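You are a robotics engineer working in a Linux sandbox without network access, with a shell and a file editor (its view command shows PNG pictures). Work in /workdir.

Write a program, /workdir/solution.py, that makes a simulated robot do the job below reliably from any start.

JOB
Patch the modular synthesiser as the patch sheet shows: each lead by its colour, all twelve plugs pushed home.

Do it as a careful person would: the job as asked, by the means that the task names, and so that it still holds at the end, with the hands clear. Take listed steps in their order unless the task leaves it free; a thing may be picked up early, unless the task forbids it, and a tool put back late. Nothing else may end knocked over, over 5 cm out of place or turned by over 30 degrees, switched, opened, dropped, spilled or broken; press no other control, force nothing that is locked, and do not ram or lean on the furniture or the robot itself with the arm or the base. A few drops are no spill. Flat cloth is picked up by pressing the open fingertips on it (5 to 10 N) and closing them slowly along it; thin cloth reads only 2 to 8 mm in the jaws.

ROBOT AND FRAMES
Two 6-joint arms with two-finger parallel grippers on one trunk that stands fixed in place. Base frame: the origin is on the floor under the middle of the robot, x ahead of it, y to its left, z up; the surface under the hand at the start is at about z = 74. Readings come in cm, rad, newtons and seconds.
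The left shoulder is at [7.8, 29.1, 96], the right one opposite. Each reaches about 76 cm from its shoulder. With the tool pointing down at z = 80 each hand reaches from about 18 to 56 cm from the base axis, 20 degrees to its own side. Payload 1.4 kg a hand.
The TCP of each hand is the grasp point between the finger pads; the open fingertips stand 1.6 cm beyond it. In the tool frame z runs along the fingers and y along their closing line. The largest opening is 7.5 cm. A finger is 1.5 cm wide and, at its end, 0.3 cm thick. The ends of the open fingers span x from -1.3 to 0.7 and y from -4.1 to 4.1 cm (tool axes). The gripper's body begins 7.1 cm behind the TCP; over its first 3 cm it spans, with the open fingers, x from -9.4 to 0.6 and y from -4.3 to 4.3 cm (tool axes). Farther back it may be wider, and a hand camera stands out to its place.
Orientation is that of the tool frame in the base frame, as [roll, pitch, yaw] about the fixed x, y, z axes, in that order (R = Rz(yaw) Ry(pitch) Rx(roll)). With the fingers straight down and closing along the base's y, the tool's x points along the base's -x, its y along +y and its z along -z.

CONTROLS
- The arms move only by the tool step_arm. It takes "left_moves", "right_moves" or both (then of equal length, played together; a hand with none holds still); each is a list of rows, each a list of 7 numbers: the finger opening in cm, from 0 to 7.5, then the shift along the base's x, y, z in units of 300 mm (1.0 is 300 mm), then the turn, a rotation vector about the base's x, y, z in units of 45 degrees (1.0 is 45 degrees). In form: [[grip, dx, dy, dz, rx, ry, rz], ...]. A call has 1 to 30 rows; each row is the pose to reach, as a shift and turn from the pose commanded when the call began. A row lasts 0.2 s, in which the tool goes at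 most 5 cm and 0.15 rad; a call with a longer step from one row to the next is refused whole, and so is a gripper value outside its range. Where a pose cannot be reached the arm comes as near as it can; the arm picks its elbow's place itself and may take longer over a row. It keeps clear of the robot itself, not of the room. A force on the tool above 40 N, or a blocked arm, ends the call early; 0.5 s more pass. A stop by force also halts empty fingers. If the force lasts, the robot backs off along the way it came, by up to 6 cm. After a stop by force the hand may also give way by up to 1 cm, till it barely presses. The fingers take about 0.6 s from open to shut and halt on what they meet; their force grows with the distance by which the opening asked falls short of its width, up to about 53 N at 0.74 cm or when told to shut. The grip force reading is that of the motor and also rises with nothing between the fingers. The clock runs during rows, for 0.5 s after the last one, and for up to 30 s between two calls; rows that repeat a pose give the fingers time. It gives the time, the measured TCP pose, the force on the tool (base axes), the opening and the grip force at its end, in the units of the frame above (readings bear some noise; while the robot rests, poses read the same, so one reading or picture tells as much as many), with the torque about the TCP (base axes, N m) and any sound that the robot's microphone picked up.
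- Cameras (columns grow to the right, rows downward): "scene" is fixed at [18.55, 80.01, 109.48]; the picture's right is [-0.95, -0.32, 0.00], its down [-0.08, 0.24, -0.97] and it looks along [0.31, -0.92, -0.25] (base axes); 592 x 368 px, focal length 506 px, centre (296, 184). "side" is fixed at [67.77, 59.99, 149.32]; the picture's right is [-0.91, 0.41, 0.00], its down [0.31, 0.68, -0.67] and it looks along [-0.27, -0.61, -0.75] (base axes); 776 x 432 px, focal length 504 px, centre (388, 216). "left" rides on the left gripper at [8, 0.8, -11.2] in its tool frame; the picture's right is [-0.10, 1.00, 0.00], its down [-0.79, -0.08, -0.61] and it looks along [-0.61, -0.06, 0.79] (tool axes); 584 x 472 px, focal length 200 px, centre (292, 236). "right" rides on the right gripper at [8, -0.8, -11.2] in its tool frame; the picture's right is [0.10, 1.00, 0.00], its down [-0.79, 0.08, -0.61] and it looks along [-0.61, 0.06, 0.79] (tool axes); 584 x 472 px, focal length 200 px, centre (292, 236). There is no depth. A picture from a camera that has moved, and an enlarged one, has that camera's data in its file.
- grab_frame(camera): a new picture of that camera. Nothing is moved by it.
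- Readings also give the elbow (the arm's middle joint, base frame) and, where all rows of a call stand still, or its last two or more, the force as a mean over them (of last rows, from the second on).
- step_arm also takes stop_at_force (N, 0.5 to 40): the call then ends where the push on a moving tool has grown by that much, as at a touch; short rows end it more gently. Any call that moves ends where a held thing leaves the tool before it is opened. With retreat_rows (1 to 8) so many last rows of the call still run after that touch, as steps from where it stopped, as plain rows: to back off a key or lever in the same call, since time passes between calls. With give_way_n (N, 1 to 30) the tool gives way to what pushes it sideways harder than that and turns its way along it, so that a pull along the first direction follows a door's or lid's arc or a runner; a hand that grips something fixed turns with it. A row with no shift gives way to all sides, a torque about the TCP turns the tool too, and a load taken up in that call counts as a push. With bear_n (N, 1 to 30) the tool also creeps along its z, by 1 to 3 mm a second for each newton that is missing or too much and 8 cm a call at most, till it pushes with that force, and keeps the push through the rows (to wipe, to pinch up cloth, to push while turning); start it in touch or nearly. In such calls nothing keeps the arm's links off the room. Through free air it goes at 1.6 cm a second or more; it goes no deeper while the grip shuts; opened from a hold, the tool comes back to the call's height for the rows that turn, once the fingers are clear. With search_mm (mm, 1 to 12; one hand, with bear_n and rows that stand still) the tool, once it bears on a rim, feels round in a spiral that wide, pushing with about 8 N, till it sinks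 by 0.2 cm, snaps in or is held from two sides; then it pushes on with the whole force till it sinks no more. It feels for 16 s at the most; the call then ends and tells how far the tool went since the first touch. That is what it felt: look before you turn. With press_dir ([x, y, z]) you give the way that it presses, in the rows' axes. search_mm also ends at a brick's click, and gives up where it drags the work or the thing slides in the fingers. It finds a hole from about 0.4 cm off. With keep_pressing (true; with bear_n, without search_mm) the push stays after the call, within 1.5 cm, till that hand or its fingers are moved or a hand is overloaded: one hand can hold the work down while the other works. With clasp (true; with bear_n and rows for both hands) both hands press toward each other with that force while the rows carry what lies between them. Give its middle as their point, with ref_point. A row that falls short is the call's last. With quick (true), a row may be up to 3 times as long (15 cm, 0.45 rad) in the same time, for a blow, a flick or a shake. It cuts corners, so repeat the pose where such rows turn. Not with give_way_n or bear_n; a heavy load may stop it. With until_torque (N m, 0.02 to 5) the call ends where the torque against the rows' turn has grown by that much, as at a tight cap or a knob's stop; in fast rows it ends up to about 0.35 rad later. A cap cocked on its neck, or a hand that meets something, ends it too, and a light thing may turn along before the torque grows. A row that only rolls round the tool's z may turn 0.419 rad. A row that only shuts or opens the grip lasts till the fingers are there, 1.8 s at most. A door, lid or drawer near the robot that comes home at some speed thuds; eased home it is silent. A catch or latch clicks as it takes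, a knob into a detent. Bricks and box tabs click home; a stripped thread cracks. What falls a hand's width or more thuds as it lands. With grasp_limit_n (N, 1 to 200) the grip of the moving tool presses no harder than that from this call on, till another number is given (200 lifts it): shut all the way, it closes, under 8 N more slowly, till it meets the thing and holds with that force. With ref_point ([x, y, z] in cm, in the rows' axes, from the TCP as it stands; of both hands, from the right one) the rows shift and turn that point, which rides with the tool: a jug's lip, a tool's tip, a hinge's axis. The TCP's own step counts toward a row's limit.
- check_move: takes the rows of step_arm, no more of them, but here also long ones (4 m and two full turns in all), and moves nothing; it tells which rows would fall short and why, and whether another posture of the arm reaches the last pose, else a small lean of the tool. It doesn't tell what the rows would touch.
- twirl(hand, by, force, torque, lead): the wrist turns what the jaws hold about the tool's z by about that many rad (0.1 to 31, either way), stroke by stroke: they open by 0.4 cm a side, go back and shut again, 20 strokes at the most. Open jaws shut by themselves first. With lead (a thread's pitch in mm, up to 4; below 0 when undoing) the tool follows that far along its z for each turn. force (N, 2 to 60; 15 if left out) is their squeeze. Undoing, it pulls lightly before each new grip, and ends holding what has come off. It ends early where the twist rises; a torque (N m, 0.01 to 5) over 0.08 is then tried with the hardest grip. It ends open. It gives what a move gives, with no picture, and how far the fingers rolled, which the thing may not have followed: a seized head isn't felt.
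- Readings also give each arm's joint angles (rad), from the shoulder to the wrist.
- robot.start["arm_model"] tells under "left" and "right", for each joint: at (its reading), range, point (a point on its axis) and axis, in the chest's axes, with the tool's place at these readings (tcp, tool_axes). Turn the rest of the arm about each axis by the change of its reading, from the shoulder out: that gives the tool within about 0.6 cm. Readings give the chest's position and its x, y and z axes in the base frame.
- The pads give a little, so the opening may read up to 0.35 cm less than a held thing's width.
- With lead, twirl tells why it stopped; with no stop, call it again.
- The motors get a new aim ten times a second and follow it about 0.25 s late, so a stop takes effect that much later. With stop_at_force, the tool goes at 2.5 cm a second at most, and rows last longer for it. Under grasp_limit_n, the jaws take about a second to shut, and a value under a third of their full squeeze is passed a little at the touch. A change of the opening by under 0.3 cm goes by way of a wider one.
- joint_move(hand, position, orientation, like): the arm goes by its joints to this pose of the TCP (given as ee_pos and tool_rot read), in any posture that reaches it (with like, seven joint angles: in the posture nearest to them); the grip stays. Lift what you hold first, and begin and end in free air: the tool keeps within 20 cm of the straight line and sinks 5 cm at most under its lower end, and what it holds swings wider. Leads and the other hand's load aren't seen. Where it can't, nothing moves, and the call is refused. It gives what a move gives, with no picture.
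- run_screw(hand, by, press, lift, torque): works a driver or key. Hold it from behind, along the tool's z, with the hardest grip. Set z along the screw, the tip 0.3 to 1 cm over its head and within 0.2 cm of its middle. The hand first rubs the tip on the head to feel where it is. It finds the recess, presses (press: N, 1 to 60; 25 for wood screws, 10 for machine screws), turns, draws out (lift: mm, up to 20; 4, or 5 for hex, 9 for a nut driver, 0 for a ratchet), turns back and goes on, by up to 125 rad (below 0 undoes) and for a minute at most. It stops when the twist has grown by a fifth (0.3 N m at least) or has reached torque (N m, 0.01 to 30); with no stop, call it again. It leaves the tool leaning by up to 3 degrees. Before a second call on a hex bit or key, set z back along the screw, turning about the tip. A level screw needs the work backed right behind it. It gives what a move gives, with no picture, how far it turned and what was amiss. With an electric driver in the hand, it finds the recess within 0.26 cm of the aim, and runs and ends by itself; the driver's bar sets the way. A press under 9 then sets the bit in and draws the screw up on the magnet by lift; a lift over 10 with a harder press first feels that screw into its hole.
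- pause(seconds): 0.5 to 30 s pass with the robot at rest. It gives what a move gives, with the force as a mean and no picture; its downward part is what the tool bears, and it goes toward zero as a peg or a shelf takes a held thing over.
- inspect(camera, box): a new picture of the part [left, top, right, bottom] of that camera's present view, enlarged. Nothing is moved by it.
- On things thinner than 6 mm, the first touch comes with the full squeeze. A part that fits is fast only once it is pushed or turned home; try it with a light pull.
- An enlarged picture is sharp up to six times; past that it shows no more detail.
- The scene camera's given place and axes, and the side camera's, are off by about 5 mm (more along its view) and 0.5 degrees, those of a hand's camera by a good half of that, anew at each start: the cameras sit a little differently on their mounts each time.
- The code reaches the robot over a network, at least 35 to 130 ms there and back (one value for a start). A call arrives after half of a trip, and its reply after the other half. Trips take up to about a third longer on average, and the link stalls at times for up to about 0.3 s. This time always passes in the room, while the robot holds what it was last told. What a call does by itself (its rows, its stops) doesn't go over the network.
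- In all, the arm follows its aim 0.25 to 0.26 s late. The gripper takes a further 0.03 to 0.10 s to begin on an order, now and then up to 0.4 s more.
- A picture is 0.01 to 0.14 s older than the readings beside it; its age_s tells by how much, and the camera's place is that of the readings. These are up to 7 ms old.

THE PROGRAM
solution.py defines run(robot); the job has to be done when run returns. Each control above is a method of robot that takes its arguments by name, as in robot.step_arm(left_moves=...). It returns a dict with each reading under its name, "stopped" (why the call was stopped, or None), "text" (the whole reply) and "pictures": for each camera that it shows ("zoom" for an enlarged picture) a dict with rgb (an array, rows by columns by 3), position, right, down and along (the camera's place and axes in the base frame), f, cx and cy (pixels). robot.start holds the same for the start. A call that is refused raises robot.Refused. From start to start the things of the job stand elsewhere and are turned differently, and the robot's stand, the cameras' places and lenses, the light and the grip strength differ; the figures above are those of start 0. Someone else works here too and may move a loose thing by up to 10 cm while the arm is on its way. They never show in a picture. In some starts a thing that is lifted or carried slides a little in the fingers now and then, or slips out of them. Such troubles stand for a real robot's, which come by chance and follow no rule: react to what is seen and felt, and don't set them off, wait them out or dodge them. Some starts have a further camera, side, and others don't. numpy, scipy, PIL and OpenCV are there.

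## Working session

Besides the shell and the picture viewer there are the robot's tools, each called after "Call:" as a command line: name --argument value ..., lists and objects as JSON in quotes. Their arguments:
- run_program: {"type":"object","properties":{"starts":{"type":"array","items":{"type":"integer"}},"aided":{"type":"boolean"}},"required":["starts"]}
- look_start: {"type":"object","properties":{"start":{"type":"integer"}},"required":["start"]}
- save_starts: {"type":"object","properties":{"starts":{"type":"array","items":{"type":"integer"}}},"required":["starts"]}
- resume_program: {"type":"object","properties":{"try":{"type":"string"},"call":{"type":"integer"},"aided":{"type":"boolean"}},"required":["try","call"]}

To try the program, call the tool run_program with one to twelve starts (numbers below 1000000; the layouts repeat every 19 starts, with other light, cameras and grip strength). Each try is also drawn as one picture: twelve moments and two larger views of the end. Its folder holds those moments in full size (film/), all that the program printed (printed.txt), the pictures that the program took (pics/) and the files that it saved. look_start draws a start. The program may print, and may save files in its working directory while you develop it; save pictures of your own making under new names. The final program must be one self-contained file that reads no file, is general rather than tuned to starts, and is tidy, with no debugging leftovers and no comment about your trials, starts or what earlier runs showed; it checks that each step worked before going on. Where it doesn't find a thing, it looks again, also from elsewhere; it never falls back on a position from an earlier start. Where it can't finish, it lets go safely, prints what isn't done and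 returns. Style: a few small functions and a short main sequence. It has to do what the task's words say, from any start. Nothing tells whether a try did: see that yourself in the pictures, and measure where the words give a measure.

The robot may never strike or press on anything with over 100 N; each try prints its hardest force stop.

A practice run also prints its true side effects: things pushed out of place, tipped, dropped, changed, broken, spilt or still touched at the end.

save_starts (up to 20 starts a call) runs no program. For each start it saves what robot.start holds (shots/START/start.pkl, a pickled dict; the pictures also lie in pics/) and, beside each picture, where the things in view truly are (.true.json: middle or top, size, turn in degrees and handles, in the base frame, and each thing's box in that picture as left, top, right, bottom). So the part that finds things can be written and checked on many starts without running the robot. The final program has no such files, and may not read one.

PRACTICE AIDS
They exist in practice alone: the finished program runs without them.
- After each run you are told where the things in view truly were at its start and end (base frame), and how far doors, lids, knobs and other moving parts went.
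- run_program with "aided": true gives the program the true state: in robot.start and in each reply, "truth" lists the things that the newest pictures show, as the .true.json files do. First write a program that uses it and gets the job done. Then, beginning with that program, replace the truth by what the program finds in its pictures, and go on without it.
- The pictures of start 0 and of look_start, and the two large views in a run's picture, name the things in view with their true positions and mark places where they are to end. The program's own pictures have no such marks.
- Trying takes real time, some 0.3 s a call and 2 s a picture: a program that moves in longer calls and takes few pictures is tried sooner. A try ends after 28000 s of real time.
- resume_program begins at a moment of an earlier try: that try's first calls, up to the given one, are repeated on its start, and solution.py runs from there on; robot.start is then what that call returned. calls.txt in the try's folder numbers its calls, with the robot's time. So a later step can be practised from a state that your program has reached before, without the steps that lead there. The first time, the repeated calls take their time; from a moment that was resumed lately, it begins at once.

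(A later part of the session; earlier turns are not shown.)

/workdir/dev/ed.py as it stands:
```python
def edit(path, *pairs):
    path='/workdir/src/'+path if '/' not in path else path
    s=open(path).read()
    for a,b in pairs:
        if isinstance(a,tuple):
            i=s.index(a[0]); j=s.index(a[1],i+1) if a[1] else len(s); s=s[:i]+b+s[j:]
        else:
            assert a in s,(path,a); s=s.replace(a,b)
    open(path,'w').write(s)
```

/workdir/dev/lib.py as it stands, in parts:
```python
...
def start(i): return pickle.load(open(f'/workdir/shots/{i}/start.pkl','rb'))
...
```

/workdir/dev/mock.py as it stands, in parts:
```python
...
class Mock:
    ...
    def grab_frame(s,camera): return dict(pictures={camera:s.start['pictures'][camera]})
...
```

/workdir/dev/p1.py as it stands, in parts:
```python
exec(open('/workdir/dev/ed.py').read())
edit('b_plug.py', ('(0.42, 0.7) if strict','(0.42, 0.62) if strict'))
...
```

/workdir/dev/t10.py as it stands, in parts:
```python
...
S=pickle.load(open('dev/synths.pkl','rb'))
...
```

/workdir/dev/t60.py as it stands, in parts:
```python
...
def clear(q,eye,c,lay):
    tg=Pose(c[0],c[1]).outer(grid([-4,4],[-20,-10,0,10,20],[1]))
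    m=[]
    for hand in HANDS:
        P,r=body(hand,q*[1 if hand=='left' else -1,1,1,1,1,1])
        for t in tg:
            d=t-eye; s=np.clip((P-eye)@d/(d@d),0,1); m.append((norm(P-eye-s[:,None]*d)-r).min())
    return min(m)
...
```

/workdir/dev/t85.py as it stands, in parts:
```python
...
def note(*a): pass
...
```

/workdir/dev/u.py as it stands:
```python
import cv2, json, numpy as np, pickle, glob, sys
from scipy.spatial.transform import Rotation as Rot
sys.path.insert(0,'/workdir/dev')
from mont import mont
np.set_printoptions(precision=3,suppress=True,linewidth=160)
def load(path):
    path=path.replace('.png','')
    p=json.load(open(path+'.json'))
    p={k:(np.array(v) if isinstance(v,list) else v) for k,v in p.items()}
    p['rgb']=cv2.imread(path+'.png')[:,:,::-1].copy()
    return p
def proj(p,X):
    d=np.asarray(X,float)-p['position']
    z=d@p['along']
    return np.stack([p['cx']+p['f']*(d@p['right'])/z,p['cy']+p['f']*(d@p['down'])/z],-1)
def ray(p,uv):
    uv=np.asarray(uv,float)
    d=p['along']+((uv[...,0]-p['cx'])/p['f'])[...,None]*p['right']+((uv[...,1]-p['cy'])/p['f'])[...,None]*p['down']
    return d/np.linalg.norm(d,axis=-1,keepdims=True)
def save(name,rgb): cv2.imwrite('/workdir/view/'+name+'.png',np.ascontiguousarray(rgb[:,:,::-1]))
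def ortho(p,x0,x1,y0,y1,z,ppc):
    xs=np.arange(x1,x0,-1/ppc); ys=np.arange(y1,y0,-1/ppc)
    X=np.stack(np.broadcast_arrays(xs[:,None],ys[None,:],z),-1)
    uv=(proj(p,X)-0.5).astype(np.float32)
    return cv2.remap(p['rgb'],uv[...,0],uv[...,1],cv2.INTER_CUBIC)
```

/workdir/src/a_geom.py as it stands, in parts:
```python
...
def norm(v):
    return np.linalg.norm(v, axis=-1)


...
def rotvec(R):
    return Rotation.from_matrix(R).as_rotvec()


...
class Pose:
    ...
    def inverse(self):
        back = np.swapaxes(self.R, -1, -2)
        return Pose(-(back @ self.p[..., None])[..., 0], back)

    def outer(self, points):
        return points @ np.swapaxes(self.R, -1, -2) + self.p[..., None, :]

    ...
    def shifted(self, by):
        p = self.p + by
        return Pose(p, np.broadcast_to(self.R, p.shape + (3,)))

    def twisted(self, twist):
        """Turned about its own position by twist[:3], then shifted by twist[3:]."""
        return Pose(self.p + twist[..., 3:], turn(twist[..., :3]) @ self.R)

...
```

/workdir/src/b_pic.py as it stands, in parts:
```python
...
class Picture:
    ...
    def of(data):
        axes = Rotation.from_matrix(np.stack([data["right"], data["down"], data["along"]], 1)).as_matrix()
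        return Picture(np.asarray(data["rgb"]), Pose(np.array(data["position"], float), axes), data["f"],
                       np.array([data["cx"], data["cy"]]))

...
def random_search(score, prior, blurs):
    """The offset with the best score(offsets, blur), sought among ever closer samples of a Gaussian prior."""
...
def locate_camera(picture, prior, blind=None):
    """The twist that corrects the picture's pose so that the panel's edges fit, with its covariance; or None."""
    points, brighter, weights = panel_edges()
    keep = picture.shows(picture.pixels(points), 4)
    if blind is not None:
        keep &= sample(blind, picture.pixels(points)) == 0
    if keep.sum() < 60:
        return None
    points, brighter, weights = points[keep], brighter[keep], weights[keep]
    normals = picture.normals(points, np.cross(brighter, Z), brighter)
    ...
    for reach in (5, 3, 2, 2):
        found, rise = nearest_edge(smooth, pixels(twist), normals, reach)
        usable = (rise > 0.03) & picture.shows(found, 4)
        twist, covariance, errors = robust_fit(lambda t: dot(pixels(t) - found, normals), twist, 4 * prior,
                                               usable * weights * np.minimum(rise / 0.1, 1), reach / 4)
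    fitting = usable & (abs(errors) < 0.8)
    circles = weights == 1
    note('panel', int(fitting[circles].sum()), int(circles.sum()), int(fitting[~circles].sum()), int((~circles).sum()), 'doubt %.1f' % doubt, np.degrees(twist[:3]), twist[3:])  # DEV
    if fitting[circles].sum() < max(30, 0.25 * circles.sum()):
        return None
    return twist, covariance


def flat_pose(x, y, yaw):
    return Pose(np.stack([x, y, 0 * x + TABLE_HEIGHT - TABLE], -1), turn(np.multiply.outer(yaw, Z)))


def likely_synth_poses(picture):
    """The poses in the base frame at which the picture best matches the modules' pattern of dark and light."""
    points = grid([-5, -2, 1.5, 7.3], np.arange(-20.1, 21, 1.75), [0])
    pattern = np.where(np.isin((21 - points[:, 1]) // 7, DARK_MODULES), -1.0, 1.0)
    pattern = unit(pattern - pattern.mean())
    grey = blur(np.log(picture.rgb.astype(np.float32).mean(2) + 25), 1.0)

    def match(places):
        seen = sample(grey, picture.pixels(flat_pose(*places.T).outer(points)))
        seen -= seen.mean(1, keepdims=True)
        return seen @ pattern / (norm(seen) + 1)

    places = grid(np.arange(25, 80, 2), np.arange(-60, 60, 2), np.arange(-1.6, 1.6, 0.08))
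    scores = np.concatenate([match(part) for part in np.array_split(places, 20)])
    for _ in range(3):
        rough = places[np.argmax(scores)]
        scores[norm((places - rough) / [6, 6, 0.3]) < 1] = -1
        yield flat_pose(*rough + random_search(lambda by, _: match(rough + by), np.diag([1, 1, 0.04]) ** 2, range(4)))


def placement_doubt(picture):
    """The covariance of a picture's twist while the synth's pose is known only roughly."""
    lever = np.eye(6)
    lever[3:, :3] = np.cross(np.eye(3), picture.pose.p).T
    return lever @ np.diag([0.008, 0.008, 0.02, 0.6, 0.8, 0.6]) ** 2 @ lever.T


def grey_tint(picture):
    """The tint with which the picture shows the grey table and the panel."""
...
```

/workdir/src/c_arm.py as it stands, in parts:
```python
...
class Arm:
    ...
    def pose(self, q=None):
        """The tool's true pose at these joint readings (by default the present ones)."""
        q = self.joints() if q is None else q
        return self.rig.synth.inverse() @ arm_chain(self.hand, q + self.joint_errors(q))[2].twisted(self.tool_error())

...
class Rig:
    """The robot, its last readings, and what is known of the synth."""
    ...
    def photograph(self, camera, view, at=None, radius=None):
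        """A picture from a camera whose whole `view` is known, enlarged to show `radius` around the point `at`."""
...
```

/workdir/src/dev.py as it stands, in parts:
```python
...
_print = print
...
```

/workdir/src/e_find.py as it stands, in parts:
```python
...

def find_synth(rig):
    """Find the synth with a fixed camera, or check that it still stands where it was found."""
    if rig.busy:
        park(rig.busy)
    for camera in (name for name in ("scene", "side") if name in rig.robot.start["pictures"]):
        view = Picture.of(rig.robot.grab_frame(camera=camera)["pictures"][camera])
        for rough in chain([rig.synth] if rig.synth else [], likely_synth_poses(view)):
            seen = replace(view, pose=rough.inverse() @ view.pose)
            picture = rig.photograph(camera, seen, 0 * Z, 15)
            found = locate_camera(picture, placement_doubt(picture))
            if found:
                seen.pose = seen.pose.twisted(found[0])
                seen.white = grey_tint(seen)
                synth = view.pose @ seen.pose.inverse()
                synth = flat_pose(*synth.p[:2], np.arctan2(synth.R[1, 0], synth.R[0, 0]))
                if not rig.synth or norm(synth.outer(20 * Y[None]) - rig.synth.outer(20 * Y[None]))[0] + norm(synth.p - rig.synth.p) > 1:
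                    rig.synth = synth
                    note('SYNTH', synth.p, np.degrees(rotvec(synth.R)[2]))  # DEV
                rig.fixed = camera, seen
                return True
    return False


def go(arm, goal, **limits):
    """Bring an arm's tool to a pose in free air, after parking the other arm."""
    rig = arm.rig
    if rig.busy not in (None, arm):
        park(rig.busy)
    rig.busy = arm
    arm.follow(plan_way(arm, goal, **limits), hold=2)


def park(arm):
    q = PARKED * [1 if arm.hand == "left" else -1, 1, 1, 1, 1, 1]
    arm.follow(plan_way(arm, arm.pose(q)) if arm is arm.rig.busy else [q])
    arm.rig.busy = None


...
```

```bash
cd /workdir; cp -r src old/src_021; ls dev | tr '\n' ' '; echo; cat dev/lib.py dev/t10.py dev/mock.py; ls shots
```

```text
b.sh base0.py before.py cal.pkl e1.py e10.py e11.py e2.py e3.py e4.py e5.py e6.py e7.py e8.py e9.py ed.py gv.py kin.py kin0.py last.py lib.py looks.pkl meas.py mock.py mont.py multi.py mv.py p.sh p1.py plot.py q.sh reach.py reg.py sh.py synths.pkl t1.py t10.py t11.py t12.py t13.py t2.py t20.py t21.py t22.py t23.py t24.py t3.py t30.py t31.py t32.py t33.py t34.py t4.py t40.py t41.py t5.py t50.py t51.py t52.py t53.py t54.py t6.py t60.py t61.py t62.py t63.py t64.py t65.py t66.py t67.py t68.py t69.py t7.py t70.py t71.py t72.py t73.py t8.py t80.py t81.py t82.py t83.py t84.py t85.py t86.py t87.py t88.py t89.py t9.py t90.py takes.py u.py undef.py x.py 
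import sys,glob; sys.path.insert(0,'/workdir/dev')
from u import *
from sh import readlog,img
for f in sorted(glob.glob('/workdir/src/[a-y]_*.py'))+['/workdir/src/dev.py']: exec(compile(open(f).read(),f,'exec'))
def pic(e): 
    p=Picture(img(e),Pose(e['p'],e['R']),e['f'],e['centre'],np.ones(3)*e.get('white',1.)/np.mean(e.get('white',1.))); return p
def start(i): return pickle.load(open(f'/workdir/shots/{i}/start.pkl','rb'))
def draw_plug(p,plug,ok=None,o=None,k=1):
    if o is None: o=(255*(p.rgb/255.)**.75).astype(np.uint8).copy()
    uv=p.pixels(plug_outline(plug,p.pose.p)[0])
    for j,u in enumerate(uv):
        cv2.circle(o,(int(u[0]*16-8),int(u[1]*16-8)),int(32*k),(0,255,0) if ok is None or j>=len(ok) or ok[j] else (255,0,255),-1,cv2.LINE_AA,4)
    u=p.pixels(plug.outer(np.array([[0,0,2.4]])))[0]; cv2.circle(o,(int(u[0]*16-8),int(u[1]*16-8)),int(48*k),(0,255,255),1,cv2.LINE_AA,4)
    return o
def table_white(p):
    g=np.array([[x,y,-5] for x in np.arange(-21,-8,1.) for y in np.arange(-24,24,1.)]); uv=p.pixels(g); uv=uv[p.shows(uv,2)]
    return np.median(sample(p.rgb,uv),0)
exec(open('/workdir/dev/lib.py').read())
import time
S=pickle.load(open('dev/synths.pkl','rb'))
class Rb: pass
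def mkrig(i):
    r=Rb(); r.start=start(i); rig=Rig(r); rig.synth=Pose(S[i][0],S[i][1])
    for a in rig.arms: a.errors[3]=.05
    return rig
def plugs(i,rig):
    st=rig.robot.start; T={}
    for cam in st['pictures']:
        for t in json.load(open(f'shots/{i}/pics/000_{cam}.true.json'))['things']:
            if 'plug' in t['name']: T[(t['name'][:-5],tuple(t['centre']))]=t['yaw']
    out={}
    for (n,c),yaw in T.items(): out.setdefault(n,[]).append(rig.synth.inner(np.array([c]))[0])
    for cam in st['pictures']:
        for t in json.load(open(f'shots/{i}/pics/000_{cam}.true.json'))['things']:
            if t['name'] in('orange patch lead','green patch lead'):
                a,b=rig.synth.inner(np.unique(np.array(t['corners']),axis=0)); out[t['name'].split()[0]]=[a+2.2*unit(a-b),b+2.2*unit(b-a)]
    return {n:[pointing(a,a-b) for a,b in (v,v[::-1])] for n,v in out.items() if len(v)==2}
def desc(g): return g.text if g else '-'
if __name__=='__main__':
  for i in range(19):
    rig=mkrig(i); line=[]; t=time.time()
    for c,P in plugs(i,rig).items():
        if c not in sys.argv[1:]: continue
        G=[g for a in rig.arms for j in LEADS[c][2:] for g in inserting_grips(a,P,j)]
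        g=max([g for g in G if g],key=lambda g:g.merit,default=None)
        s=c[0]+':'+desc(g)
        if not g:
            G=[carrying_grip(a,p) for a in rig.arms for p in P]; g=max([g for g in G if g],key=lambda g:g.merit,default=None); s+='CARRY '+desc(g)
        line.append(s.ljust(72))
    print(i,' | '.join(sorted(line)),round(time.time()-t,1))
# smoke test: perfect arms, vision replaced by a toy world.  mock.py [extra.py] layouts...
exec(open('/workdir/dev/t10.py').read().split("if __name__")[0])
import copy,traceback,os
os.chdir('/workdir')
for a in sys.argv[1:]:
    if a.endswith('.py'): exec(compile(open(a).read(),a,'exec'))
def dump(d): pass
def keep(*a): pass
def note(*a):
    if '-v' in sys.argv and not any(k in str(a[0]) for k in ('short','settle','fit','best','way','panel','starts','rest')): _print('%6.1f'%RIG[0].state['clock'],*a)
WATCH=False
class Mock:
    class Refused(Exception): pass
    def __init__(s,i):
        s.i=i; s.start=start(i); s.st={k:v for k,v in s.start.items() if k!='pictures'}; s.st['text']=''; s.st['stopped']=None
        s.P={h:Pose(np.array(s.st[h+'_ee_pos']),Rotation.from_euler('xyz',s.st[h+'_tool_rot']).as_matrix()) for h in HANDS}; s.low=9
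    def grab_frame(s,camera): return dict(pictures={camera:s.start['pictures'][camera]})
    def inspect(s,camera,box):
        p=dict(s.start['pictures'][camera]); l,t,r,b=box; W=p['rgb'].shape[1]; k=W/(r-l)
        assert 0<=l<r<=W and 0<=t<b<=p['rgb'].shape[0],box
        p.update(rgb=cv2.resize(p['rgb'][t:b,l:r],None,fx=k,fy=k,interpolation=cv2.INTER_CUBIC),f=p['f']*k,cx=(p['cx']-l)*k,cy=(p['cy']-t)*k)
        return dict(pictures=dict(zoom=p))
    def joint_move(s,**k): _print('JOINT MOVE'); return s.st
    def step_arm(s,left_moves=None,right_moves=None,**o):
        h,M=('left',left_moves) if left_moves else ('right',right_moves); M=np.array(M); assert len(M)<=30
        P0=s.P[h]; last=P0; rig=RIG[0]; stack=[f.name for f in traceback.extract_stack()]; worst=0,None
        for m in M:
            P=P0.twisted(np.r_[m[4:]*np.pi/4,m[1:4]*30]); t=last.twist_to(P); last=P
            if norm(t[:3])>.15 or norm(t[3:])>5: _print('ROW TOO LONG',t,stack[-5:]); raise s.Refused('row')
            if rig.synth and rig.busy and not {'enter','push_home','leave_plug'}&set(stack):
                T=rig.synth.inverse()@P
                c=clearances(rig.busy,T[None],rig.busy.opening,stand=24,spare=None)[0,TIPS:].min()
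                if c<worst[0] and not any(norm(T.p-JACKS[j])<8 for j in rig.seated): worst=c,T.p
        if worst[0]<-.5: _print('   COLLISION %.2f'%worst[0],worst[1],stack[-6:-3])
        s.P[h]=P; s.st=dict(s.st); s.st['clock']+=.7+.2*len(M); s.st.pop('heard',0)
        q0=joint_angles(h,Pose(np.array(s.st[h+'_ee_pos']),Rotation.from_euler('xyz',s.st[h+'_tool_rot']).as_matrix()))
        q=joint_angles(h,P); q=q-np.clip(q-q0,-SLACK,SLACK); P=arm_chain(h,q)[2]
        if stack[-3] in('enter','push_home') or stack[-4] in('enter','push_home') and stack[-3]=='steer': P=RIG[0].busy.reading().shifted(-.7*Z*(stack[-4]!='push_home'))
        s.st[h+'_ee_pos']=P.p; s.st[h+'_tool_rot']=Rotation.from_matrix(P.R).as_euler('xyz'); s.st[h+'_gripper_width']=max(M[-1,0],WIDTH[0])
        if 'push_home' in stack: s.st['heard']='snap'
        return s.st
def look(self):
    self.looks+=1; return Picture(self.lens.rgb,self.camera(),self.lens.f,self.lens.centre),True
Arm.look=look
W={}; WIDTH=[1.06]
_take=take
def take(grip,plug): WIDTH[0]=grip.width; _take(grip,plug)
def guess_plugs(picture,colour):
    rig=RIG[0]
    if not W:
        W.update(plugs(rig.robot.i,rig))
        for c,x in (('red',-21),('yellow',-18),('blue',-15),('purple',-10)):
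            h=LEADS[c][1]/2+2.2; W.setdefault(c,[pointing(np.array([x,-3+k*h,-4.4]),k*Y) for k in (1,-1)])
    js=rig.jacks_of(colour)
    if js and len(W[colour])==2:
        J=JACKS[js[0]]; far=max(W[colour],key=lambda p:norm(p.p-LAST[0])); d=unit((far.p-J)*[1,1,0]); p=J+d*min(LEADS[colour][1]-7,norm(far.p-J)); p[0]=min(p[0],-7.5); p[2]=-3.7; W[colour]=[pointing(p,d-.4*Z)]
    return [p for p in W[colour] if picture.shows(picture.pixels(p.p[None]))[0] and (box_distance(p.p+np.linspace(0,.5,30)[:,None]*(picture.pose.p-p.p),*CASE)>0).all()]
LAST=[0]
def locate_plug(arm,colour,rough,seen_before=False):
    if seen_before: LAST[0]=rough.p
    return rough
def fit_plug(picture,colour,guess,prior,visible=None): return Fit(guess,prior/4,np.ones(34))
_ld=lay_down
def lay_down(grip,c):
    r=best_place(grip,c)[0]; _ld(grip,c)
    W[c]=[r]+([] if RIG[0].jacks_of(c) else [pointing(r.p-(LEADS[c][1]+4.4)*r.R[:,2],-r.R[:,2])])
def note_leads(rig,picture):
    guess_plugs(picture,'red')
    for c in LEADS:
        P=np.linspace(W[c][0].p,W[c][-1].p,50); rig.lying[c]=P[P[:,0]<-6.3]
for i in [int(a) for a in sys.argv[1:] if a.isdigit()]:
    RIG.clear(); W.clear(); t=time.time(); _print('#### layout',i)
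    try: run(Mock(i))
    except SystemExit: pass
    _print('cpu %.0f'%(time.time()-t),'clock %.0f'%RIG[0].state['clock'])
0
1
10
11
12
13
14
15
16
17
18
2
3
4
5
6
7
8
9
```

```bash
cd /workdir; for s in 108 110; do head -12 runs/021_start$s/notes.txt 2>/dev/null || find runs/021_start$s -name notes.txt; done; ls runs/021_start108
```

```text
   3.2   lag [ 4.5  0.1 -1.7 -0.7 -2.5 -0.4] [-0.4, -0.9, -1.7]
   3.2   rest [ 17.35  14.34  -6.6    1.6  -28.1    3.91]
   4.1   lag [ 4.9  0.  -1.6 -0.8 -3.  -0.3] [0.6, -0.5, -1.8]
   4.1    short [ 19.47  14.12  -5.79   0.98 -32.12   4.81] slack [ 5.6  12.9   9.6   5.85  7.4   5.9 ]
   7.3    short [-1.18 15.48 -5.   -3.06 10.49  1.15] slack [ 5.18 12.9   9.6   6.46  8.6   6.67]
   7.3 pic 0 scene  real 9
   7.3 panel 183 498 93 224 doubt 7.0 [-0.07  0.71  7.18] [ 9.56 -8.78  0.44]
   7.3 SYNTH [66.09 19.22 79.  ] 48.659267679000294
   7.3 ===== fetch orange 0
   7.3 survey left [-16.   0.  26.] ['9.7', '7.1'] [-14.01   3.16  27.31]
   7.3 way cost 2.7 (2.7) [0. 0. 0.] [0. 0. 0.]
  12.2   lag [-2.5 -0.6  2.2 -3.7  1.8  0.2] [-2.3, 0.9, -1.6]
   3.6   lag [-1.  -0.9  1.2 -3.7  3.   1.7] [-0.5, -0.3, -1.1]
   3.6   rest [-10.23   1.07  19.63 -16.17  15.77   4.76]
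   4.4   lag [-1.  -0.8  1.  -3.4  3.   1.7] [0.9, -0.5, -0.2]
   4.4    short [-10.22   2.2   17.67 -14.34  15.75   4.74] slack [ 4.4  13.17  8.4   6.6   8.6   7.1 ]
   7.8   lag [-5.7 -0.3 -0.8 -2.   2.5 -1.7] [-0.6, -0.2, 0.9]
   7.8   rest [-23.61   9.04   2.03  -5.75  28.29  -4.49]
   8.6   lag [-5.2 -0.2 -1.2 -1.1  2.2 -1.7] [0.8, 0.6, -0.4]
   8.6    short [-20.85  11.35  -1.46  -0.55  25.57  -4.24] slack [ 5.6  12.9   9.22  6.08  7.4   7.1 ]
   8.6 pic 0 scene  real 9
   8.6 panel 223 498 108 216 doubt 6.8 [ 0.15  0.24 -0.53] [ 0.53  0.99 -0.85]
   8.6 SYNTH [ 56.88 -29.16  79.  ] 5.609661402169236
   8.6 ===== fetch orange 0
calls.txt
film
film.png
log.pkl
notes.txt
pics
printed.txt
solution.py
```

Call:
save_starts --starts '[95,96,97,98,99,100,101,102,103,104,106,107,108,109,110,111,112,113,114,115]'

```text
shots/95: start.pkl, pics/000_scene.true.json, pics/000_right.true.json, pics/000_left.true.json, pics/000_side.true.json
shots/96: start.pkl, pics/000_scene.true.json, pics/000_right.true.json, pics/000_left.true.json, pics/000_side.true.json
shots/97: start.pkl, pics/000_scene.true.json, pics/000_right.true.json, pics/000_left.true.json, pics/000_side.true.json
shots/98: start.pkl, pics/000_scene.true.json, pics/000_right.true.json, pics/000_left.true.json, pics/000_side.true.json
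shots/99: start.pkl, pics/000_scene.true.json, pics/000_right.true.json, pics/000_left.true.json, pics/000_side.true.json
shots/100: start.pkl, pics/000_scene.true.json, pics/000_right.true.json, pics/000_left.true.json, pics/000_side.true.json
shots/101: start.pkl, pics/000_scene.true.json, pics/000_right.true.json, pics/000_left.true.json, pics/000_side.true.json
shots/102: start.pkl, pics/000_scene.true.json, pics/000_right.true.json, pics/000_left.true.json, pics/000_side.true.json
shots/103: start.pkl, pics/000_scene.true.json, pics/000_right.true.json, pics/000_left.true.json, pics/000_side.true.json
shots/104: start.pkl, pics/000_scene.true.json, pics/000_right.true.json, pics/000_left.true.json, pics/000_side.true.json
shots/106: start.pkl, pics/000_scene.true.json, pics/000_right.true.json, pics/000_left.true.json, pics/000_side.true.json
shots/107: start.pkl, pics/000_scene.true.json, pics/000_right.true.json, pics/000_left.true.json, pics/000_side.true.json
shots/108: start.pkl, pics/000_scene.true.json, pics/000_right.true.json, pics/000_left.true.json, pics/000_side.true.json
shots/109: start.pkl, pics/000_scene.true.json, pics/000_right.true.json, pics/000_left.true.json, pics/000_side.true.json
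shots/110: start.pkl, pics/000_scene.true.json, pics/000_right.true.json, pics/000_left.true.json, pics/000_side.true.json
shots/111: start.pkl, pics/000_scene.true.json, pics/000_right.true.json, pics/000_left.true.json, pics/000_side.true.json
shots/112: start.pkl, pics/000_scene.true.json, pics/000_right.true.json, pics/000_left.true.json, pics/000_side.true.json
shots/113: start.pkl, pics/000_scene.true.json, pics/000_right.true.json, pics/000_left.true.json, pics/000_side.true.json
shots/114: start.pkl, pics/000_scene.true.json, pics/000_right.true.json, pics/000_left.true.json, pics/000_side.true.json
shots/115: start.pkl, pics/000_scene.true.json, pics/000_right.true.json, pics/000_left.true.json, pics/000_side.true.json
```

```bash
cd /workdir; grep -h -m1 "panel " runs/02[01]_start*/notes.txt | awk '{print $3,$4,$5,$6,$3/$4}' | sort -k5 -n | head -30; grep -l . runs/021_start108/pics/* | head -5
```

```text
56 412 19 200 0.135922
67 422 8 236 0.158768
70 414 14 201 0.169082
183 498 93 224 0.36747
223 498 108 216 0.447791
367 504 187 236 0.728175
376 504 158 236 0.746032
381 504 157 236 0.755952
397 504 180 236 0.787698
402 504 211 236 0.797619
407 504 167 236 0.80754
408 504 190 236 0.809524
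410 504 199 236 0.813492
413 504 201 236 0.819444
416 504 192 236 0.825397
416 504 204 236 0.825397
420 504 196 236 0.833333
424 504 197 236 0.84127
425 504 185 236 0.843254
430 504 214 236 0.853175
434 504 187 236 0.861111
434 504 191 236 0.861111
438 504 160 236 0.869048
440 504 171 236 0.873016
runs/021_start108/pics/000_left.json
runs/021_start108/pics/000_left.png
runs/021_start108/pics/000_right.json
runs/021_start108/pics/000_right.png
runs/021_start108/pics/000_scene.json
```

```bash
cd /workdir; cat > /tmp/e.py <<'EOF'
exec(open('/workdir/dev/ed.py').read())
edit('b_pic.py',
 ('''    """The twist that corrects the picture's pose so that the panel's edges fit, with its covariance; or None."""''',
  '''    """The twist that makes the panel's edges fit a picture, its covariance, and how many points fit; or None."""'''),
 ('''    if fitting[circles].sum() < max(30, 0.25 * circles.sum()):
        return None
    return twist, covariance
''','''    count = fitting[circles].sum()
    return (twist, covariance, count) if count >= max(30, 0.25 * circles.sum()) else None
'''),
 ('''    """The poses in the base frame at which the picture best matches the modules' pattern of dark and light."""''',
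  '''    """The poses in the base frame at which the picture best matches the modules' pattern of dark and light.

    As the pattern repeats after three modules, each is followed by the poses that far to its sides.
    """'''),
 ('''        yield flat_pose(*rough + random_search(lambda by, _: match(rough + by), np.diag([1, 1, 0.04]) ** 2, range(4)))
''','''        pose = flat_pose(*rough + random_search(lambda by, _: match(rough + by), np.diag([1, 1, 0.04]) ** 2, range(4)))
        yield from (pose.shifted(aside * pose.R[:, 1]) for aside in (0, 21, -21))
'''))
edit('e_find.py',
 (('def find_synth(rig):','def go(arm'),'''def synth_sightings(rig):
    """Each fit of the panel to a fixed camera's picture: how many points fit, the synth's pose, the camera, its view."""
    for camera in (name for name in ("scene", "side") if name in rig.robot.start["pictures"]):
        view = Picture.of(rig.robot.grab_frame(camera=camera)["pictures"][camera])
        for rough in chain([rig.synth] if rig.synth else [], likely_synth_poses(view)):
            seen = replace(view, pose=rough.inverse() @ view.pose)
            picture = rig.photograph(camera, seen, 0 * Z, 15)
            found = locate_camera(picture, placement_doubt(picture))
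            if found:
                seen.pose = seen.pose.twisted(found[0])
                seen.white = grey_tint(seen)
                synth = view.pose @ seen.pose.inverse()
                yield found[2], flat_pose(*synth.p[:2], np.arctan2(synth.R[1, 0], synth.R[0, 0])), camera, seen


def find_synth(rig):
    """Find the synth with a fixed camera, or check that it still stands where it was found."""
    if rig.busy:
        park(rig.busy)
    best, ends = 0, np.outer([-20, 20], Y)
    known = rig.synth
    for count, synth, *fixed in synth_sightings(rig):
        if count > best:
            best, rig.fixed = count, fixed
            found = known if known and norm(synth.outer(ends) - known.outer(ends)).max() < 1 else synth
        if count > 300:
            break
    if best:
        rig.synth = found
        note('SYNTH', best, found.p, np.degrees(rotvec(found.R)[2]))  # DEV
    return best > 0


'''))
EOF
python3 /tmp/e.py; ls runs/021_start108/pics | head -12; cat runs/021_start108/pics/001_scene.json 2>/dev/null | head -30; ls runs | sed 's/_.*//' | sort | uniq -c
```

```text
000_left.json
000_left.png
000_right.json
000_right.png
000_scene.json
000_scene.png
000_side.json
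000_side.png
005_scene.json
005_scene.png
006_zoom.json
006_zoom.png
      1 002
      1 003
      1 004
      2 005
      1 006
      1 007
      4 008
      1 009
      4 010
      4 011
      6 012
      4 013
     12 014
      8 015
      1 016
     12 017
      1 018
     12 019
     12 020
     12 021
```

```bash
cd /workdir; cat > dev/t91.py <<'EOF'
# find_synth on the first scene picture of earlier runs and on saved starts
exec(open('/workdir/dev/t10.py').read().split("if __name__")[0])
from PIL import Image
import os
LINES=[]
def note(*a):
    if a[0]=='panel': LINES.append(a[1])
def keep(*a): pass
class M:
    def __init__(s,st): s.start=st
    def grab_frame(s,camera): return dict(pictures={camera:s.start['pictures'][camera]})
    def inspect(s,camera,box):
        p=dict(s.start['pictures'][camera]); l,t,r,b=box; W=p['rgb'].shape[1]; k=W/(r-l)
        p.update(rgb=cv2.resize(p['rgb'][t:b,l:r],None,fx=k,fy=k,interpolation=cv2.INTER_CUBIC),f=p['f']*k,cx=(p['cx']-l)*k,cy=(p['cy']-t)*k)
        return dict(pictures=dict(zoom=p))
for d in sorted(glob.glob('runs/02[01]_start*')+glob.glob('runs/019_start*'))[int(sys.argv[1])::2]:
    n=int(d.split('start')[1]); 
    if not os.path.exists(f'shots/{n}'): continue
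    st=start(n); f=sorted(glob.glob(d+'/pics/*_scene.png'))[1]
    st['pictures']['scene']['rgb']=np.array(Image.open(f).convert('RGB'))
    rig=Rig(M(st)); LINES.clear(); t=time.time(); ok=find_synth(rig)
    T=S[n%19]
    _print(n,n%19,ok,LINES,rig.fixed[0] if ok else '',(rig.synth.p-T[0]) if ok else '', '%.1f'%np.degrees(rotvec(rig.synth.R@T[1].T)[2]) if ok else '','%.1fs'%(time.time()-t))
EOF
(python3 dev/t91.py 0 > /tmp/a0 2>&1 & python3 dev/t91.py 1 > /tmp/a1 2>&1; wait); cat /tmp/a0 /tmp/a1
```

```text
100 5 True [293, 177, 131, 52, 23, 79, 72, 23, 98, 21, 12, 35, 168, 85, 74, 20, 9, 38] scene [ 0.44 -0.96  0.  ] 0.2 8.2s
102 7 True [321] scene [-1.08  1.32  0.  ] 0.8 0.9s
104 9 True [287, 166, 141, 38, 19, 88, 61, 12, 67, 53, 29, 33, 35, 52, 23, 14, 24, 23] scene [-0.99  0.18  0.  ] 0.4 9.9s
106 11 True [255, 93, 138, 18, 3, 24, 62, 39, 34, 14, 9, 3, 12, 11, 1, 66, 32, 62] scene [0.32 0.4  0.  ] 0.1 9.6s
96 1 True [250, 97, 163, 162, 239, 14, 24, 3, 25, 32, 10, 41, 30, 9, 45, 196, 107, 87] scene [-0.31  1.41  0.  ] 0.7 9.5s
98 3 True [244, 153, 97, 41, 24, 45, 53, 21, 49, 180, 82, 103, 3, 0, 19, 0, 0, 3] scene [ 0.66 -0.18  0.  ] 0.4 8.5s
107 12 True [258, 168, 116, 43, 14, 50, 48, 8, 52, 251, 118, 144, 42, 39, 29, 21, 20, 32] scene [ 1.18 -0.04  0.  ] 0.1 9.3s
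109 14 True [261, 122, 153, 124, 74, 79, 19, 3, 20, 55, 40, 44, 10, 7, 31, 20, 15, 6] scene [-0.33  0.25  0.  ] -0.3 9.1s
111 16 True [247, 103, 148, 53, 2, 48, 69, 23, 77, 37, 16, 50, 54, 11, 87, 45, 20, 86] scene [ 0.89 -0.53  0.  ] -0.2 9.0s
113 18 True [248, 137, 108, 47, 15, 56, 52, 29, 79, 200, 107, 130, 50, 27, 59, 121, 218, 9] scene [0.22 1.75 0.  ] 0.6 9.1s
115 1 True [300, 156, 178, 22, 3, 49, 66, 64, 33, 202, 102, 122, 19, 18, 18, 24, 14, 20] scene [-0.86 -0.24  0.  ] 1.0 7.4s
101 6 True [252, 88, 152, 11, 5, 21, 81, 34, 46, 37, 22, 31, 23, 9, 29, 28, 9, 21] scene [-0.46  0.18  0.  ] 0.8 9.2s
103 8 True [190, 87, 123, 58, 51, 18, 183, 89, 123, 284, 169, 136, 149, 13, 58, 39, 13, 37] side [-0.05  1.22  0.  ] 0.2 9.8s
95 0 True [273, 179, 138, 50, 16, 41, 103, 25, 280, 295, 162, 160, 20, 25, 34, 19, 14, 25] side [-0.7   0.53  0.  ] 0.0 10.2s
97 2 True [294, 127, 172, 48, 15, 66, 53, 21, 67, 137, 39, 87, 50, 42, 31, 48, 30, 29] scene [-0.16  1.23  0.  ] -0.1 9.7s
99 4 True [242, 109, 150, 154, 254, 16, 73, 59, 39, 259, 108, 134, 29, 7, 43, 22, 11, 33] side [0.5  0.84 0.  ] 0.2 9.9s
108 13 True [114, 182, 12, 168, 70, 107, 29, 9, 47, 286, 144, 183, 67, 16, 58, 24, 17, 52] side [ 1.7  -1.75  0.  ] -0.1 9.2s
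110 15 True [162, 284, 14, 284, 146, 178, 71, 200, 5, 290, 167, 146, 57, 14, 49, 21, 21, 45] side [ 0.18 -1.11  0.  ] 0.2 8.7s
112 17 True [294, 129, 160, 50, 73, 25, 60, 81, 14, 192, 103, 90, 22, 10, 28, 20, 13, 20] scene [-1.06 -0.46  0.  ] 0.5 8.7s
114 0 True [70, 27, 88, 33, 17, 60, 277, 159, 125, 246, 149, 123, 20, 21, 19, 19, 15, 24] scene [0.58 1.58 0.  ] 0.2 8.9s
```

```bash
cd /workdir; sed -i 's/        if count > best:/        if count > 1.3 * best:/' src/e_find.py; cat dev/t89.py; python3 dev/t89.py 2>&1 | tail -50; cat dev/t90.py; cat dev/q.sh dev/takes.py
```

```text
import sys,glob,re,numpy as np
np.set_printoptions(precision=2,suppress=True)
def V(s): return [np.array(m.split(),float) for m in re.findall(r'\[([^\]]*)\]',s)]
R=[]
for d in sorted(sum((glob.glob(f'/workdir/runs/{r}*') for r in sys.argv[1:]),[])):
    if d[-3:] in('108','110') and '021' in d: continue
    L=open(d+'/notes.txt').read().split('\n'); r=None
    for i,l in enumerate(L):
        b=l[7:]
        if b.startswith('  choice') and not L[i-1][7:].startswith('  choice'): ch=b.split()
        if b.startswith('width'): w=float(b.split()[1]); miss=V(b)[0]
        if b.startswith('close '): cl=b
        if 'in hand' in b: r=dict(run=d[-3:],t=l[:6],seen='NOT' not in b,w=w,miss=miss,phi0=int(ch[3][3:]),hf=L[i-1].split()[3:5],cyc=0,snap=0,out='',ct=(re.findall(r'tilt (\S+)',cl) or [''])[0],pic=[x.split()[2] for x in L[i-4:i] if ' pic ' in x][-1]); R.append(r)
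        if not r: continue
        if b.startswith('from side'): r['sf']=L[i-1].split()[3:5] if 'fit' in L[i-1] else None; r['tilt']=(re.findall(r'tilt (\S+)',b) or [''])[0]
        if b.startswith('held'): r['phi']=int(b.split()[2]); r['tip']=V(b)[0]
        if 'CYCLE' in b: r['cyc']+=1
        if 'HEARD' in b and 'snap' in b: r['snap']=1
        if b.startswith('AGAIN'): r['out']+='AGAIN '
        if b.startswith('PRINT') and 'twelve' not in b: r['out']+=b[-25:]
        if '=====' in b or b.startswith('PRINT') or 'heights' in b: r=None
T=np.array([r['tip'] for r in R if 'tip' in r]); print(len(R),'tip pct',np.percentile(T[:,[0,2]],[1,5,25,50,75,95,99],axis=0).T, 'cycles',np.bincount([r['cyc'] for r in R]))
for r in R:
    r.setdefault('tip',np.zeros(3)); tl=r.get('tilt','').split('/'); e=abs(float(tl[0])-float(tl[1])) if len(tl)==2 and tl[1]!='None' else 0
    if r['out'] or not r['seen'] or r['cyc']>1 or e>10 or r['tip'][2]<-.85 or r['tip'][2]>.6:
        print(r['run'],r['t'],'#'+r['pic'],'w',r['w'],'dz',r['miss'][2],'close',r['ct'],'hand',*r['hf'],'side',*(r.get('sf') or '-'),'phi',r['phi0'],r.get('phi'),r.get('tip',np.zeros(3))[[0,2]],r.get('tilt'),'c%d s%d'%(r['cyc'],r['snap']),r['out'])
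Traceback (most recent call last):
  File "/workdir/dev/t89.py", line 22, in <module>
    T=np.array([r['tip'] for r in R if 'tip' in r]); print(len(R),'tip pct',np.percentile(T[:,[0,2]],[1,5,25,50,75,95,99],axis=0).T, 'cycles',np.bincount([r['cyc'] for r in R]))
                                                                                          ~^^^^^^^^^
IndexError: too many indices for array: array is 1-dimensional, but 2 were indexed
# model clearance to the case at 'took' pictures of rear grips, dense finger model
exec(open('/workdir/dev/lib.py').read())
import os
def dense(op):
    P=[]
    for z in np.arange(1.6,-7.1,-.15):
        back=np.interp(z,(-4.8,-3.1,1.6),(-9.5,-5,-.45)); th=np.interp(z,(-5.3,-1,1.6),(2.1,.65,.3))
        P+=[(x,s*(op/2+th),z) for x in np.linspace(back,.7,25) for s in(1,-1)]
    return np.array(P)
for d in sorted(sum((glob.glob(f'runs/{r}*') for r in sys.argv[1:]),[])):
    if d[-3:] in('108','110'): continue
    L=None; N=open(d+'/notes.txt').read().split('\n')
    for i,l in enumerate(N):
        b=l[7:]
        if b.startswith('  choice') and not N[i-1][7:].startswith('  choice'): ch=b
        if b.startswith('settle P'): P=np.array(b.split('[')[1].split(']')[0].split(),float)
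        if b.startswith('width') and 8<float(ch.split('[')[1].split()[0])<13.2:
            L=L or readlog(os.path.basename(d)); e=L[int(N[i+1].split()[2])]; T=Pose(*e['tool']); w=float(b.split()[1])
            after=np.array(b.split('[')[1].split(']')[0].split(),float)
            op=1.55 if 'NECK' in ch else 1.45 if 'PIN' in ch else 2.2
            out=[]
            for pts,sh in ((dense(w),0),(dense(op),after-P)):
                D=box_distance(T.shifted(sh*np.ones(3)).outer(pts),*CASE); k=D.argmin(); out+=['%.2f'%D[k],pts[k].round(1)]
            _print(d[-3:],l[:6],*[x for x in ch.split() if x[:3] in('NEC','PIN','gap')],'P',P,'w',w,'open',*out[2:],'shut',out[0])
#!/bin/bash
# q.sh RUN [from to] : short notes
V="-e starts -e panel -e pic.[0-9] -e .fit. -e best -e settle -e survey -e rest -e HEARD -e DIRECT -e SYNTH $V" W=${W:-120} bash dev/p.sh "$@" | awk '/ choice /{if (c++) next} !/ choice /{c=0} {print}' | sed -e 's/  */ /g' -e 's/\[ /[/g' -e 's/ \]/]/g' -e 's/the arm was blocked.*/blocked/' -e 's/stopped in row//'
#!/usr/bin/env python3
# takes.py RUNPREFIX : one line per take (all=1 for easy ones as well)
import sys,glob,re
def sq(s): return re.sub(r'\[ ','[',re.sub(r' \]',']',re.sub(' +',' ',s))).strip()
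for d in sorted(glob.glob(f'/workdir/runs/{sys.argv[1]}*')):
    L=open(d+'/notes.txt').read().split('\n'); ch=None; loc='';pic=None
    for i,l in enumerate(L):
        t=l[:7].strip(); b=l[7:]
        if b.startswith('  choice') and not L[i-1][7:].startswith('  choice'): ch=sq(b)[7:]; loc=''; st=[]
        if b.startswith('AGAIN'): ch=sq(b); loc=''; st=[]
        if b.startswith('UNLOC'): loc+='U'
        if b.startswith('panel'): loc+='p'
        if b.startswith('close'): cl=sq(b).split('] ')[0][6:]+']'
        if b.startswith('settle') and ch: st.append(sq(b)[9:].split('] ')[0]+']')
        if b.startswith('STOP') and ch: st.append('STOP')
        if ch and (b.startswith('width') or b.startswith('PRINT')):
            m=re.search(r'pic (\d+)',L[i+1] if b.startswith('width') else L[i+1])
            rear=float(re.search(r'\[(\S+)',ch).group(1))>2 if '[' in ch else 0
            ok=b.startswith('width') and abs(float(b.split()[1])-(.45 if 'NECK' in ch else 1.1))<.27
            if rear or not ok or len(sys.argv)>2: print(d[-2:],t,'#'+(m.group(1) if m else ''),re.sub(r'^\S+ | None|fault0.00 | m-?\d\.\d','',ch),loc,' '.join(st[-2:]),'=>',sq(b)[-28:])
            ch=None
```

```bash
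cd /workdir; python3 dev/t89.py 020 021 2>&1 | cut -c1-190 | tail -50; python3 dev/t90.py 019 020 021 | cut -c1-170
```

```text
106  335.5 #85 w 1.07 dz -0.07 close 72/73 hand 5.9 17.4 side 4.6 21.4 phi 67 69 [-0.38 -0.3 ] 3/3 c2 s1 
106  557.1 #137 w 1.05 dz -0.0 close 90/90 hand 5.8 18.0 side 5.8 16.2 phi 59 62 [-0.18 -0.35] 1/2 c1 s1 AGAIN 
t95  530.9 #123 w 1.05 dz -0.01 close 90/90 hand 0.0 10.8 side 5.4 15.7 phi 59 60 [-0.33 -0.14] 1/0 c1 s1 
t95  571.7 #132 w 1.05 dz 0.06 close 61/61 hand 0.0 11.8 side 2.9 8.8 phi 52 69 [-0.14  0.06] 17/8 c1 s1 AGAIN 
t96  296.2 #71 w 1.08 dz 0.09 close  hand 5.9 17.1 side 5.9 9.6 phi 68 78 [-0.69 -0.33]  c2 s1 
t96  479.8 #109 w 1.05 dz 0.31 close 58/58 hand 5.9 15.4 side 4.1 9.7 phi 50 67 [-0.22 -0.13] 6/1 c1 s1 AGAIN 
t96  801.4 #181 w 1.06 dz 0.1 close 73/73 hand 5.9 18.5 side - phi 68 None [0. 0.] None c0 s0 rm was held up on its way
t96  832.8 #190 w 1.03 dz -0.08 close 90/90 hand 3.7 16.4 side 5.3 9.2 phi 68 66 [-0.28 -0.45] 5/8 c2 s1 
t97  171.7 #52 w 1.01 dz 0.98 close  hand 2.9 7.4 side 2.9 16.4 phi 68 68 [0.43 1.23]  c3 s0 
t97  207.3 #55 w 1.01 dz 0.98 close  hand 5.9 15.7 side 3.5 24.9 phi 68 77 [-0.03  1.39]  c0 s0 ug has turned in the jaws
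t97  254.0 #74 w 1.06 dz -0.22 close  hand 5.9 17.9 side 5.0 13.9 phi 68 72 [-0.54 -0.72]  c1 s1 AGAIN 
t97  452.1 #124 w 1.03 dz 0.02 close 90/90 hand 6.0 17.2 side 2.4 11.2 phi 63 77 [-0.1  -0.24] 15/2 c1 s1 AGAIN 
t97  662.8 #189 w 1.06 dz -0.31 close 90/90 hand 5.8 17.4 side 1.1 9.7 phi 58 67 [-0.27 -0.22] 0/6 c1 s1 AGAIN 
t97 1130.9 #329 w 1.04 dz 0.11 close 5/1 hand 1.9 9.5 side 1.7 7.3 phi 45 14 [-0.4  -0.02] 1/39 c1 s0 AGAIN t close on the plug alone
t97 1265.3 #370 w 1.05 dz 0.06 close 88/72 hand 2.7 7.2 side 3.6 9.7 phi 60 74 [ 0.06 -0.1 ] 4/26 c3 s0 
t98  186.4 #44 w 1.03 dz 0.08 close  hand 1.6 13.9 side 3.3 11.4 phi 49 73 [-0.08  0.05]  c1 s1 AGAIN 
t98  288.6 #66 w 1.06 dz 0.14 close 50/49 hand 0.0 10.6 side 4.7 19.0 phi 49 69 [-0.09 -0.46] 20/19 c1 s1 
t98  460.9 #105 w 1.11 dz -0.05 close 73/72 hand 0.3 12.2 side 5.9 13.2 phi 61 62 [-0.12 -0.05] 1/1 c1 s1 
t99  195.4 #45 w 1.05 dz 0.03 close  hand 0.0 12.7 side 3.9 10.7 phi 60 65 [-0.42 -0.4 ]  c1 s1 
t99  245.7 #55 w 1.05 dz -0.17 close 90/90 hand 1.0 12.3 side 2.6 10.9 phi 59 74 [-0.06 -0.21] 15/1 c1 s1 AGAIN 
t99  517.2 #114 w 1.08 dz -0.07 close 90/90 hand 5.9 18.7 side 5.3 12.9 phi 63 65 [-0.32 -0.37] 4/4 c2 s1 
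t99  566.8 #125 w 1.04 dz -0.07 close 50/58 hand 5.6 14.3 side 5.6 10.5 phi 67 70 [-0.87 -0.4 ] 1/5 c1 s1 AGAIN 
109  149.3 #39 w 1.05 dz -0.19 close  hand 5.9 14.8 side 2.7 9.3 phi 53 71 [-0.  -0.3]  c3 s0 AGAIN 
109  332.2 #72 w 0.98 dz -0.02 close 41/49 hand 3.5 12.9 side 1.7 4.1 phi 49 45 [-0.63 -1.08] 0/34 c1 s0 AGAIN t close on the plug alone
109  686.7 #164 w 1.07 dz 0.9 close 27/39 hand 1.0 3.8 side 0.0 4.8 phi 67 68 [-0.42 -0.15] 1/12 c1 s0 AGAIN t close on the plug alone
109  959.9 #227 w 1.07 dz -0.12 close 90/95 hand 0.0 8.7 side 4.9 19.8 phi 58 65 [-0.07 -0.31] 5/4 c1 s1 
109 1042.2 #260 w 1.07 dz -0.15 close 68/73 hand 5.0 13.6 side 2.0 6.9 phi 68 79 [-0.92 -0.26] 8/1 c3 s1 
109 1164.3 #291 w 1.07 dz -0.28 close 90/90 hand 5.9 14.0 side 5.3 21.3 phi 63 73 [-0.1  -1.08] 1/1 c1 s1 
111  164.8 #44 w 1.08 dz -0.39 close  hand 6.0 19.3 side 5.8 16.7 phi 66 66 [ 0.16 -0.32]  c2 s1 
111  235.4 #59 w 1.07 dz 0.02 close  hand 5.8 20.1 side 5.7 12.9 phi 68 80 [-0.28 -0.23]  c2 s1 AGAIN 
111  304.9 #72 w 1.06 dz -0.15 close 90/90 hand 5.9 18.8 side 3.0 6.7 phi 58 65 [-0.06 -0.27] 5/1 c1 s1 AGAIN 
112  209.7 #49 w 1.01 dz 0.4 close  hand 5.8 16.8 side 5.8 15.3 phi 64 73 [-1.28 -1.06]  c1 s1 
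113  178.9 #40 w 1.09 dz -0.38 close  hand 0.0 11.5 side 2.5 9.9 phi 60 76 [-0.58 -0.2 ]  c3 s0 
113  591.5 #126 w 1.06 dz -0.63 close 84/72 hand 5.5 15.9 side 0.0 6.0 phi 68 77 [-0.19 -1.5 ] 1/22 c2 s0 AGAIN t close on the plug alone
113  868.7 #192 w 1.0 dz -0.06 close 56/54 hand 1.8 10.3 side 0.0 14.2 phi 68 83 [-0.45  0.8 ] 1/16 c3 s0 
113  911.8 #197 w 1.0 dz -0.06 close 56/54 hand 2.8 8.5 side - phi 68 None [0. 0.] None c0 s0 rm was held up on its way
113  951.9 #206 w 1.07 dz 0.13 close 69/72 hand 5.6 11.3 side 0.0 9.4 phi 63 73 [-0.51  0.76] 1/1 c1 s1 AGAIN 
114  430.0 #98 w 1.03 dz -0.53 close 70/61 hand 5.4 15.5 side 5.8 16.6 phi 64 50 [-0.73 -1.2 ] 28/29 c2 s1 
114  515.8 #117 w 1.06 dz 0.22 close 63/62 hand 5.6 19.0 side 4.9 12.4 phi 54 58 [-0.1  -0.54] 2/5 c2 s1 
114  716.8 #159 w 1.07 dz 0.05 close 37/47 hand 5.6 16.5 side 5.9 11.6 phi 68 77 [-0.73 -0.18] 3/4 c1 s1 AGAIN 
115  222.0 #55 w 1.07 dz -0.63 close  hand 0.0 11.6 side 5.8 13.5 phi 59 60 [ 0.07 -0.25]  c1 s1 
115  310.2 #74 w 1.05 dz -0.17 close 90/90 hand 6.0 17.5 side 5.8 15.2 phi 64 72 [-0.19 -0.41] 6/1 c2 s1 
115  642.4 #148 w 1.07 dz -0.09 close 37/56 hand 4.7 11.0 side 0.0 2.9 phi 62 75 [-1.06 -0.54] 0/7 c3 s0 
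115  674.2 #151 w 1.07 dz -0.09 close 37/56 hand 4.9 10.8 side 3.8 12.1 phi 62 82 [-1.48 -0.88] 1/2 c1 s1 AGAIN 
116  191.3 #53 w 1.08 dz 0.25 close  hand 4.8 14.8 side 1.4 12.0 phi 68 73 [-0.33 -0.17]  c3 s1 AGAIN 
116  735.3 #180 w 1.06 dz 0.17 close 74/72 hand 5.6 13.1 side 0.0 9.3 phi 67 63 [-0.51  0.27] 1/4 c2 s1 
133  210.5 #56 w 1.06 dz -0.05 close  hand 5.9 17.5 side 3.8 7.6 phi 59 56 [-0.11 -0.36]  c1 s1 AGAIN 
133  480.7 #114 w 1.03 dz -0.09 close 90/90 hand 5.7 19.3 side 5.9 11.8 phi 58 58 [-0.12 -0.12] 1/3 c1 s1 AGAIN 
133  779.9 #181 w 1.09 dz -0.19 close 38/49 hand 5.5 14.5 side 5.2 10.7 phi 68 79 [-0.81 -0.3 ] 4/6 c1 s1 AGAIN 
135  205.3 #57 w 1.05 dz -0.13 close 90/90 hand 6.0 13.9 side 2.0 9.4 phi 59 78 [ 0.05 -0.44] 20/1 c1 s1 AGAIN 
t76   40.7 NECK gap0.01 P [-0.83 -0.26 -0.78] w 0.02 open 0.73 [ 0.7 -2.5 -4.2] shut 0.33
t76   67.1 NECK gap0.06 P [-1.07  0.11 -1.01] w 0.0 open 1.14 [ 0.7 -2.9 -5.3] shut 0.94
t76  102.9 NECK gap0.25 P [-0.64 -0.1  -0.38] w 0.49 open 0.67 [ 0.7 -2.9 -5.3] shut 0.89
t78   31.0 gap1.37 P [-0.05 -0.    0.12] w 1.07 open 1.35 [ 0.7 -3.2 -5.3] shut 2.11
t83   26.9 gap1.60 P [ 0.11  0.01 -0.03] w 1.04 open 1.48 [ 0.7  2.7 -3.9] shut 1.86
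t90   39.8 NECK gap0.66 P [-0.05  0.3  -0.21] w 0.49 open 0.75 [ 0.3  2.9 -5.3] shut 0.88
t94  103.8 gap1.31 P [0.23 0.07 0.19] w 1.02 open 1.64 [-2.3 -2.5 -3.2] shut 2.36
102   27.7 gap1.65 P [ 0.18 -0.04  0.1 ] w 1.07 open 1.46 [-4.5  2.5 -3.2] shut 2.04
t95   38.5 NECK gap-0.06 P [-1.04 -0.21 -0.77] w 0.01 open 0.58 [ 0.7 -2.6 -4.4] shut 0.49
t95   69.7 NECK gap-0.08 P [-0.95  0.02 -0.49] w 0.0 open 0.46 [ 0.7 -2.7 -4.7] shut 0.52
t95  107.1 NECK gap-0.23 P [-0.97  0.21 -0.44] w 0.0 open 0.33 [ 0.7 -2.7 -4.7] shut 0.01
t95  135.5 gap-0.20 P [-1.1  -0.06 -1.13] w 0.0 open 0.67 [ 0.7 -2.8 -4.1] shut 1.37
t95  218.7 NECK gap-0.01 P [-0.53 -0.06 -0.71] w 0.03 open 0.72 [ 0.7 -2.6 -4.4] shut 0.43
t95  248.9 NECK gap0.01 P [-0.51 -0.09 -0.5 ] w 0.0 open 0.30 [ 0.7 -2.5 -4.2] shut 0.18
t97   38.8 gap1.33 P [-0.09 -0.01  0.21] w 1.03 open 1.31 [ 0.7 -3.2 -5.3] shut 1.78
t98   32.5 gap0.47 P [0.35 0.06 0.25] w 1.05 open -0.11 [ 0.7  2.8 -4.2] shut 0.33
t99   37.4 gap0.55 P [-0.1  -0.25  0.01] w 1.03 open 0.42 [ 0.7 -3.2 -5.3] shut 0.87
109   45.1 PIN gap0.78 P [ 0.18 -0.06  0.07] w 0.21 open 1.10 [-1.9 -2.5 -4.2] shut 1.60
111   33.2 gap1.07 P [0.28 0.23 0.08] w 1.06 open 0.72 [ 0.7 -2.8 -4.1] shut 1.25
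113  118.0 gap1.09 P [ 0.06 -0.08  0.07] w 1.04 open 1.81 [-2.6 -2.4 -3. ] shut 2.19
114   54.6 PIN gap0.30 P [-0.97  0.42 -0.03] w 0.0 open 0.61 [-1.5  2.5 -4.2] shut 0.54
114  108.8 PIN gap0.46 P [-0.56  0.63  0.12] w 0.0 open 0.05 [-1.9  2.4 -3.9] shut 0.31
114  145.9 NECK gap0.16 P [-0.33 -0.01 -0.88] w 0.0 open 0.63 [ 0.7 -2.4 -3.9] shut 0.47
114  175.4 NECK gap0.66 P [ 0.25 -0.16  0.  ] w 0.56 open 0.27 [ 0.7 -2.9 -5.3] shut 0.57
116   38.0 gap1.29 P [ 0.02 -0.08  0.32] w 1.07 open 1.08 [ 0.7 -3.2 -5.4] shut 1.80
133   38.3 NECK gap-0.14 P [-0.83 -0.12 -0.78] w 0.0 open 0.58 [ 0.7 -2.9 -5.3] shut 0.38
135   32.2 gap1.30 P [-0.03 -0.23  0.19] w 1.07 open 1.28 [ 0.7 -3.2 -5.4] shut 1.94
```

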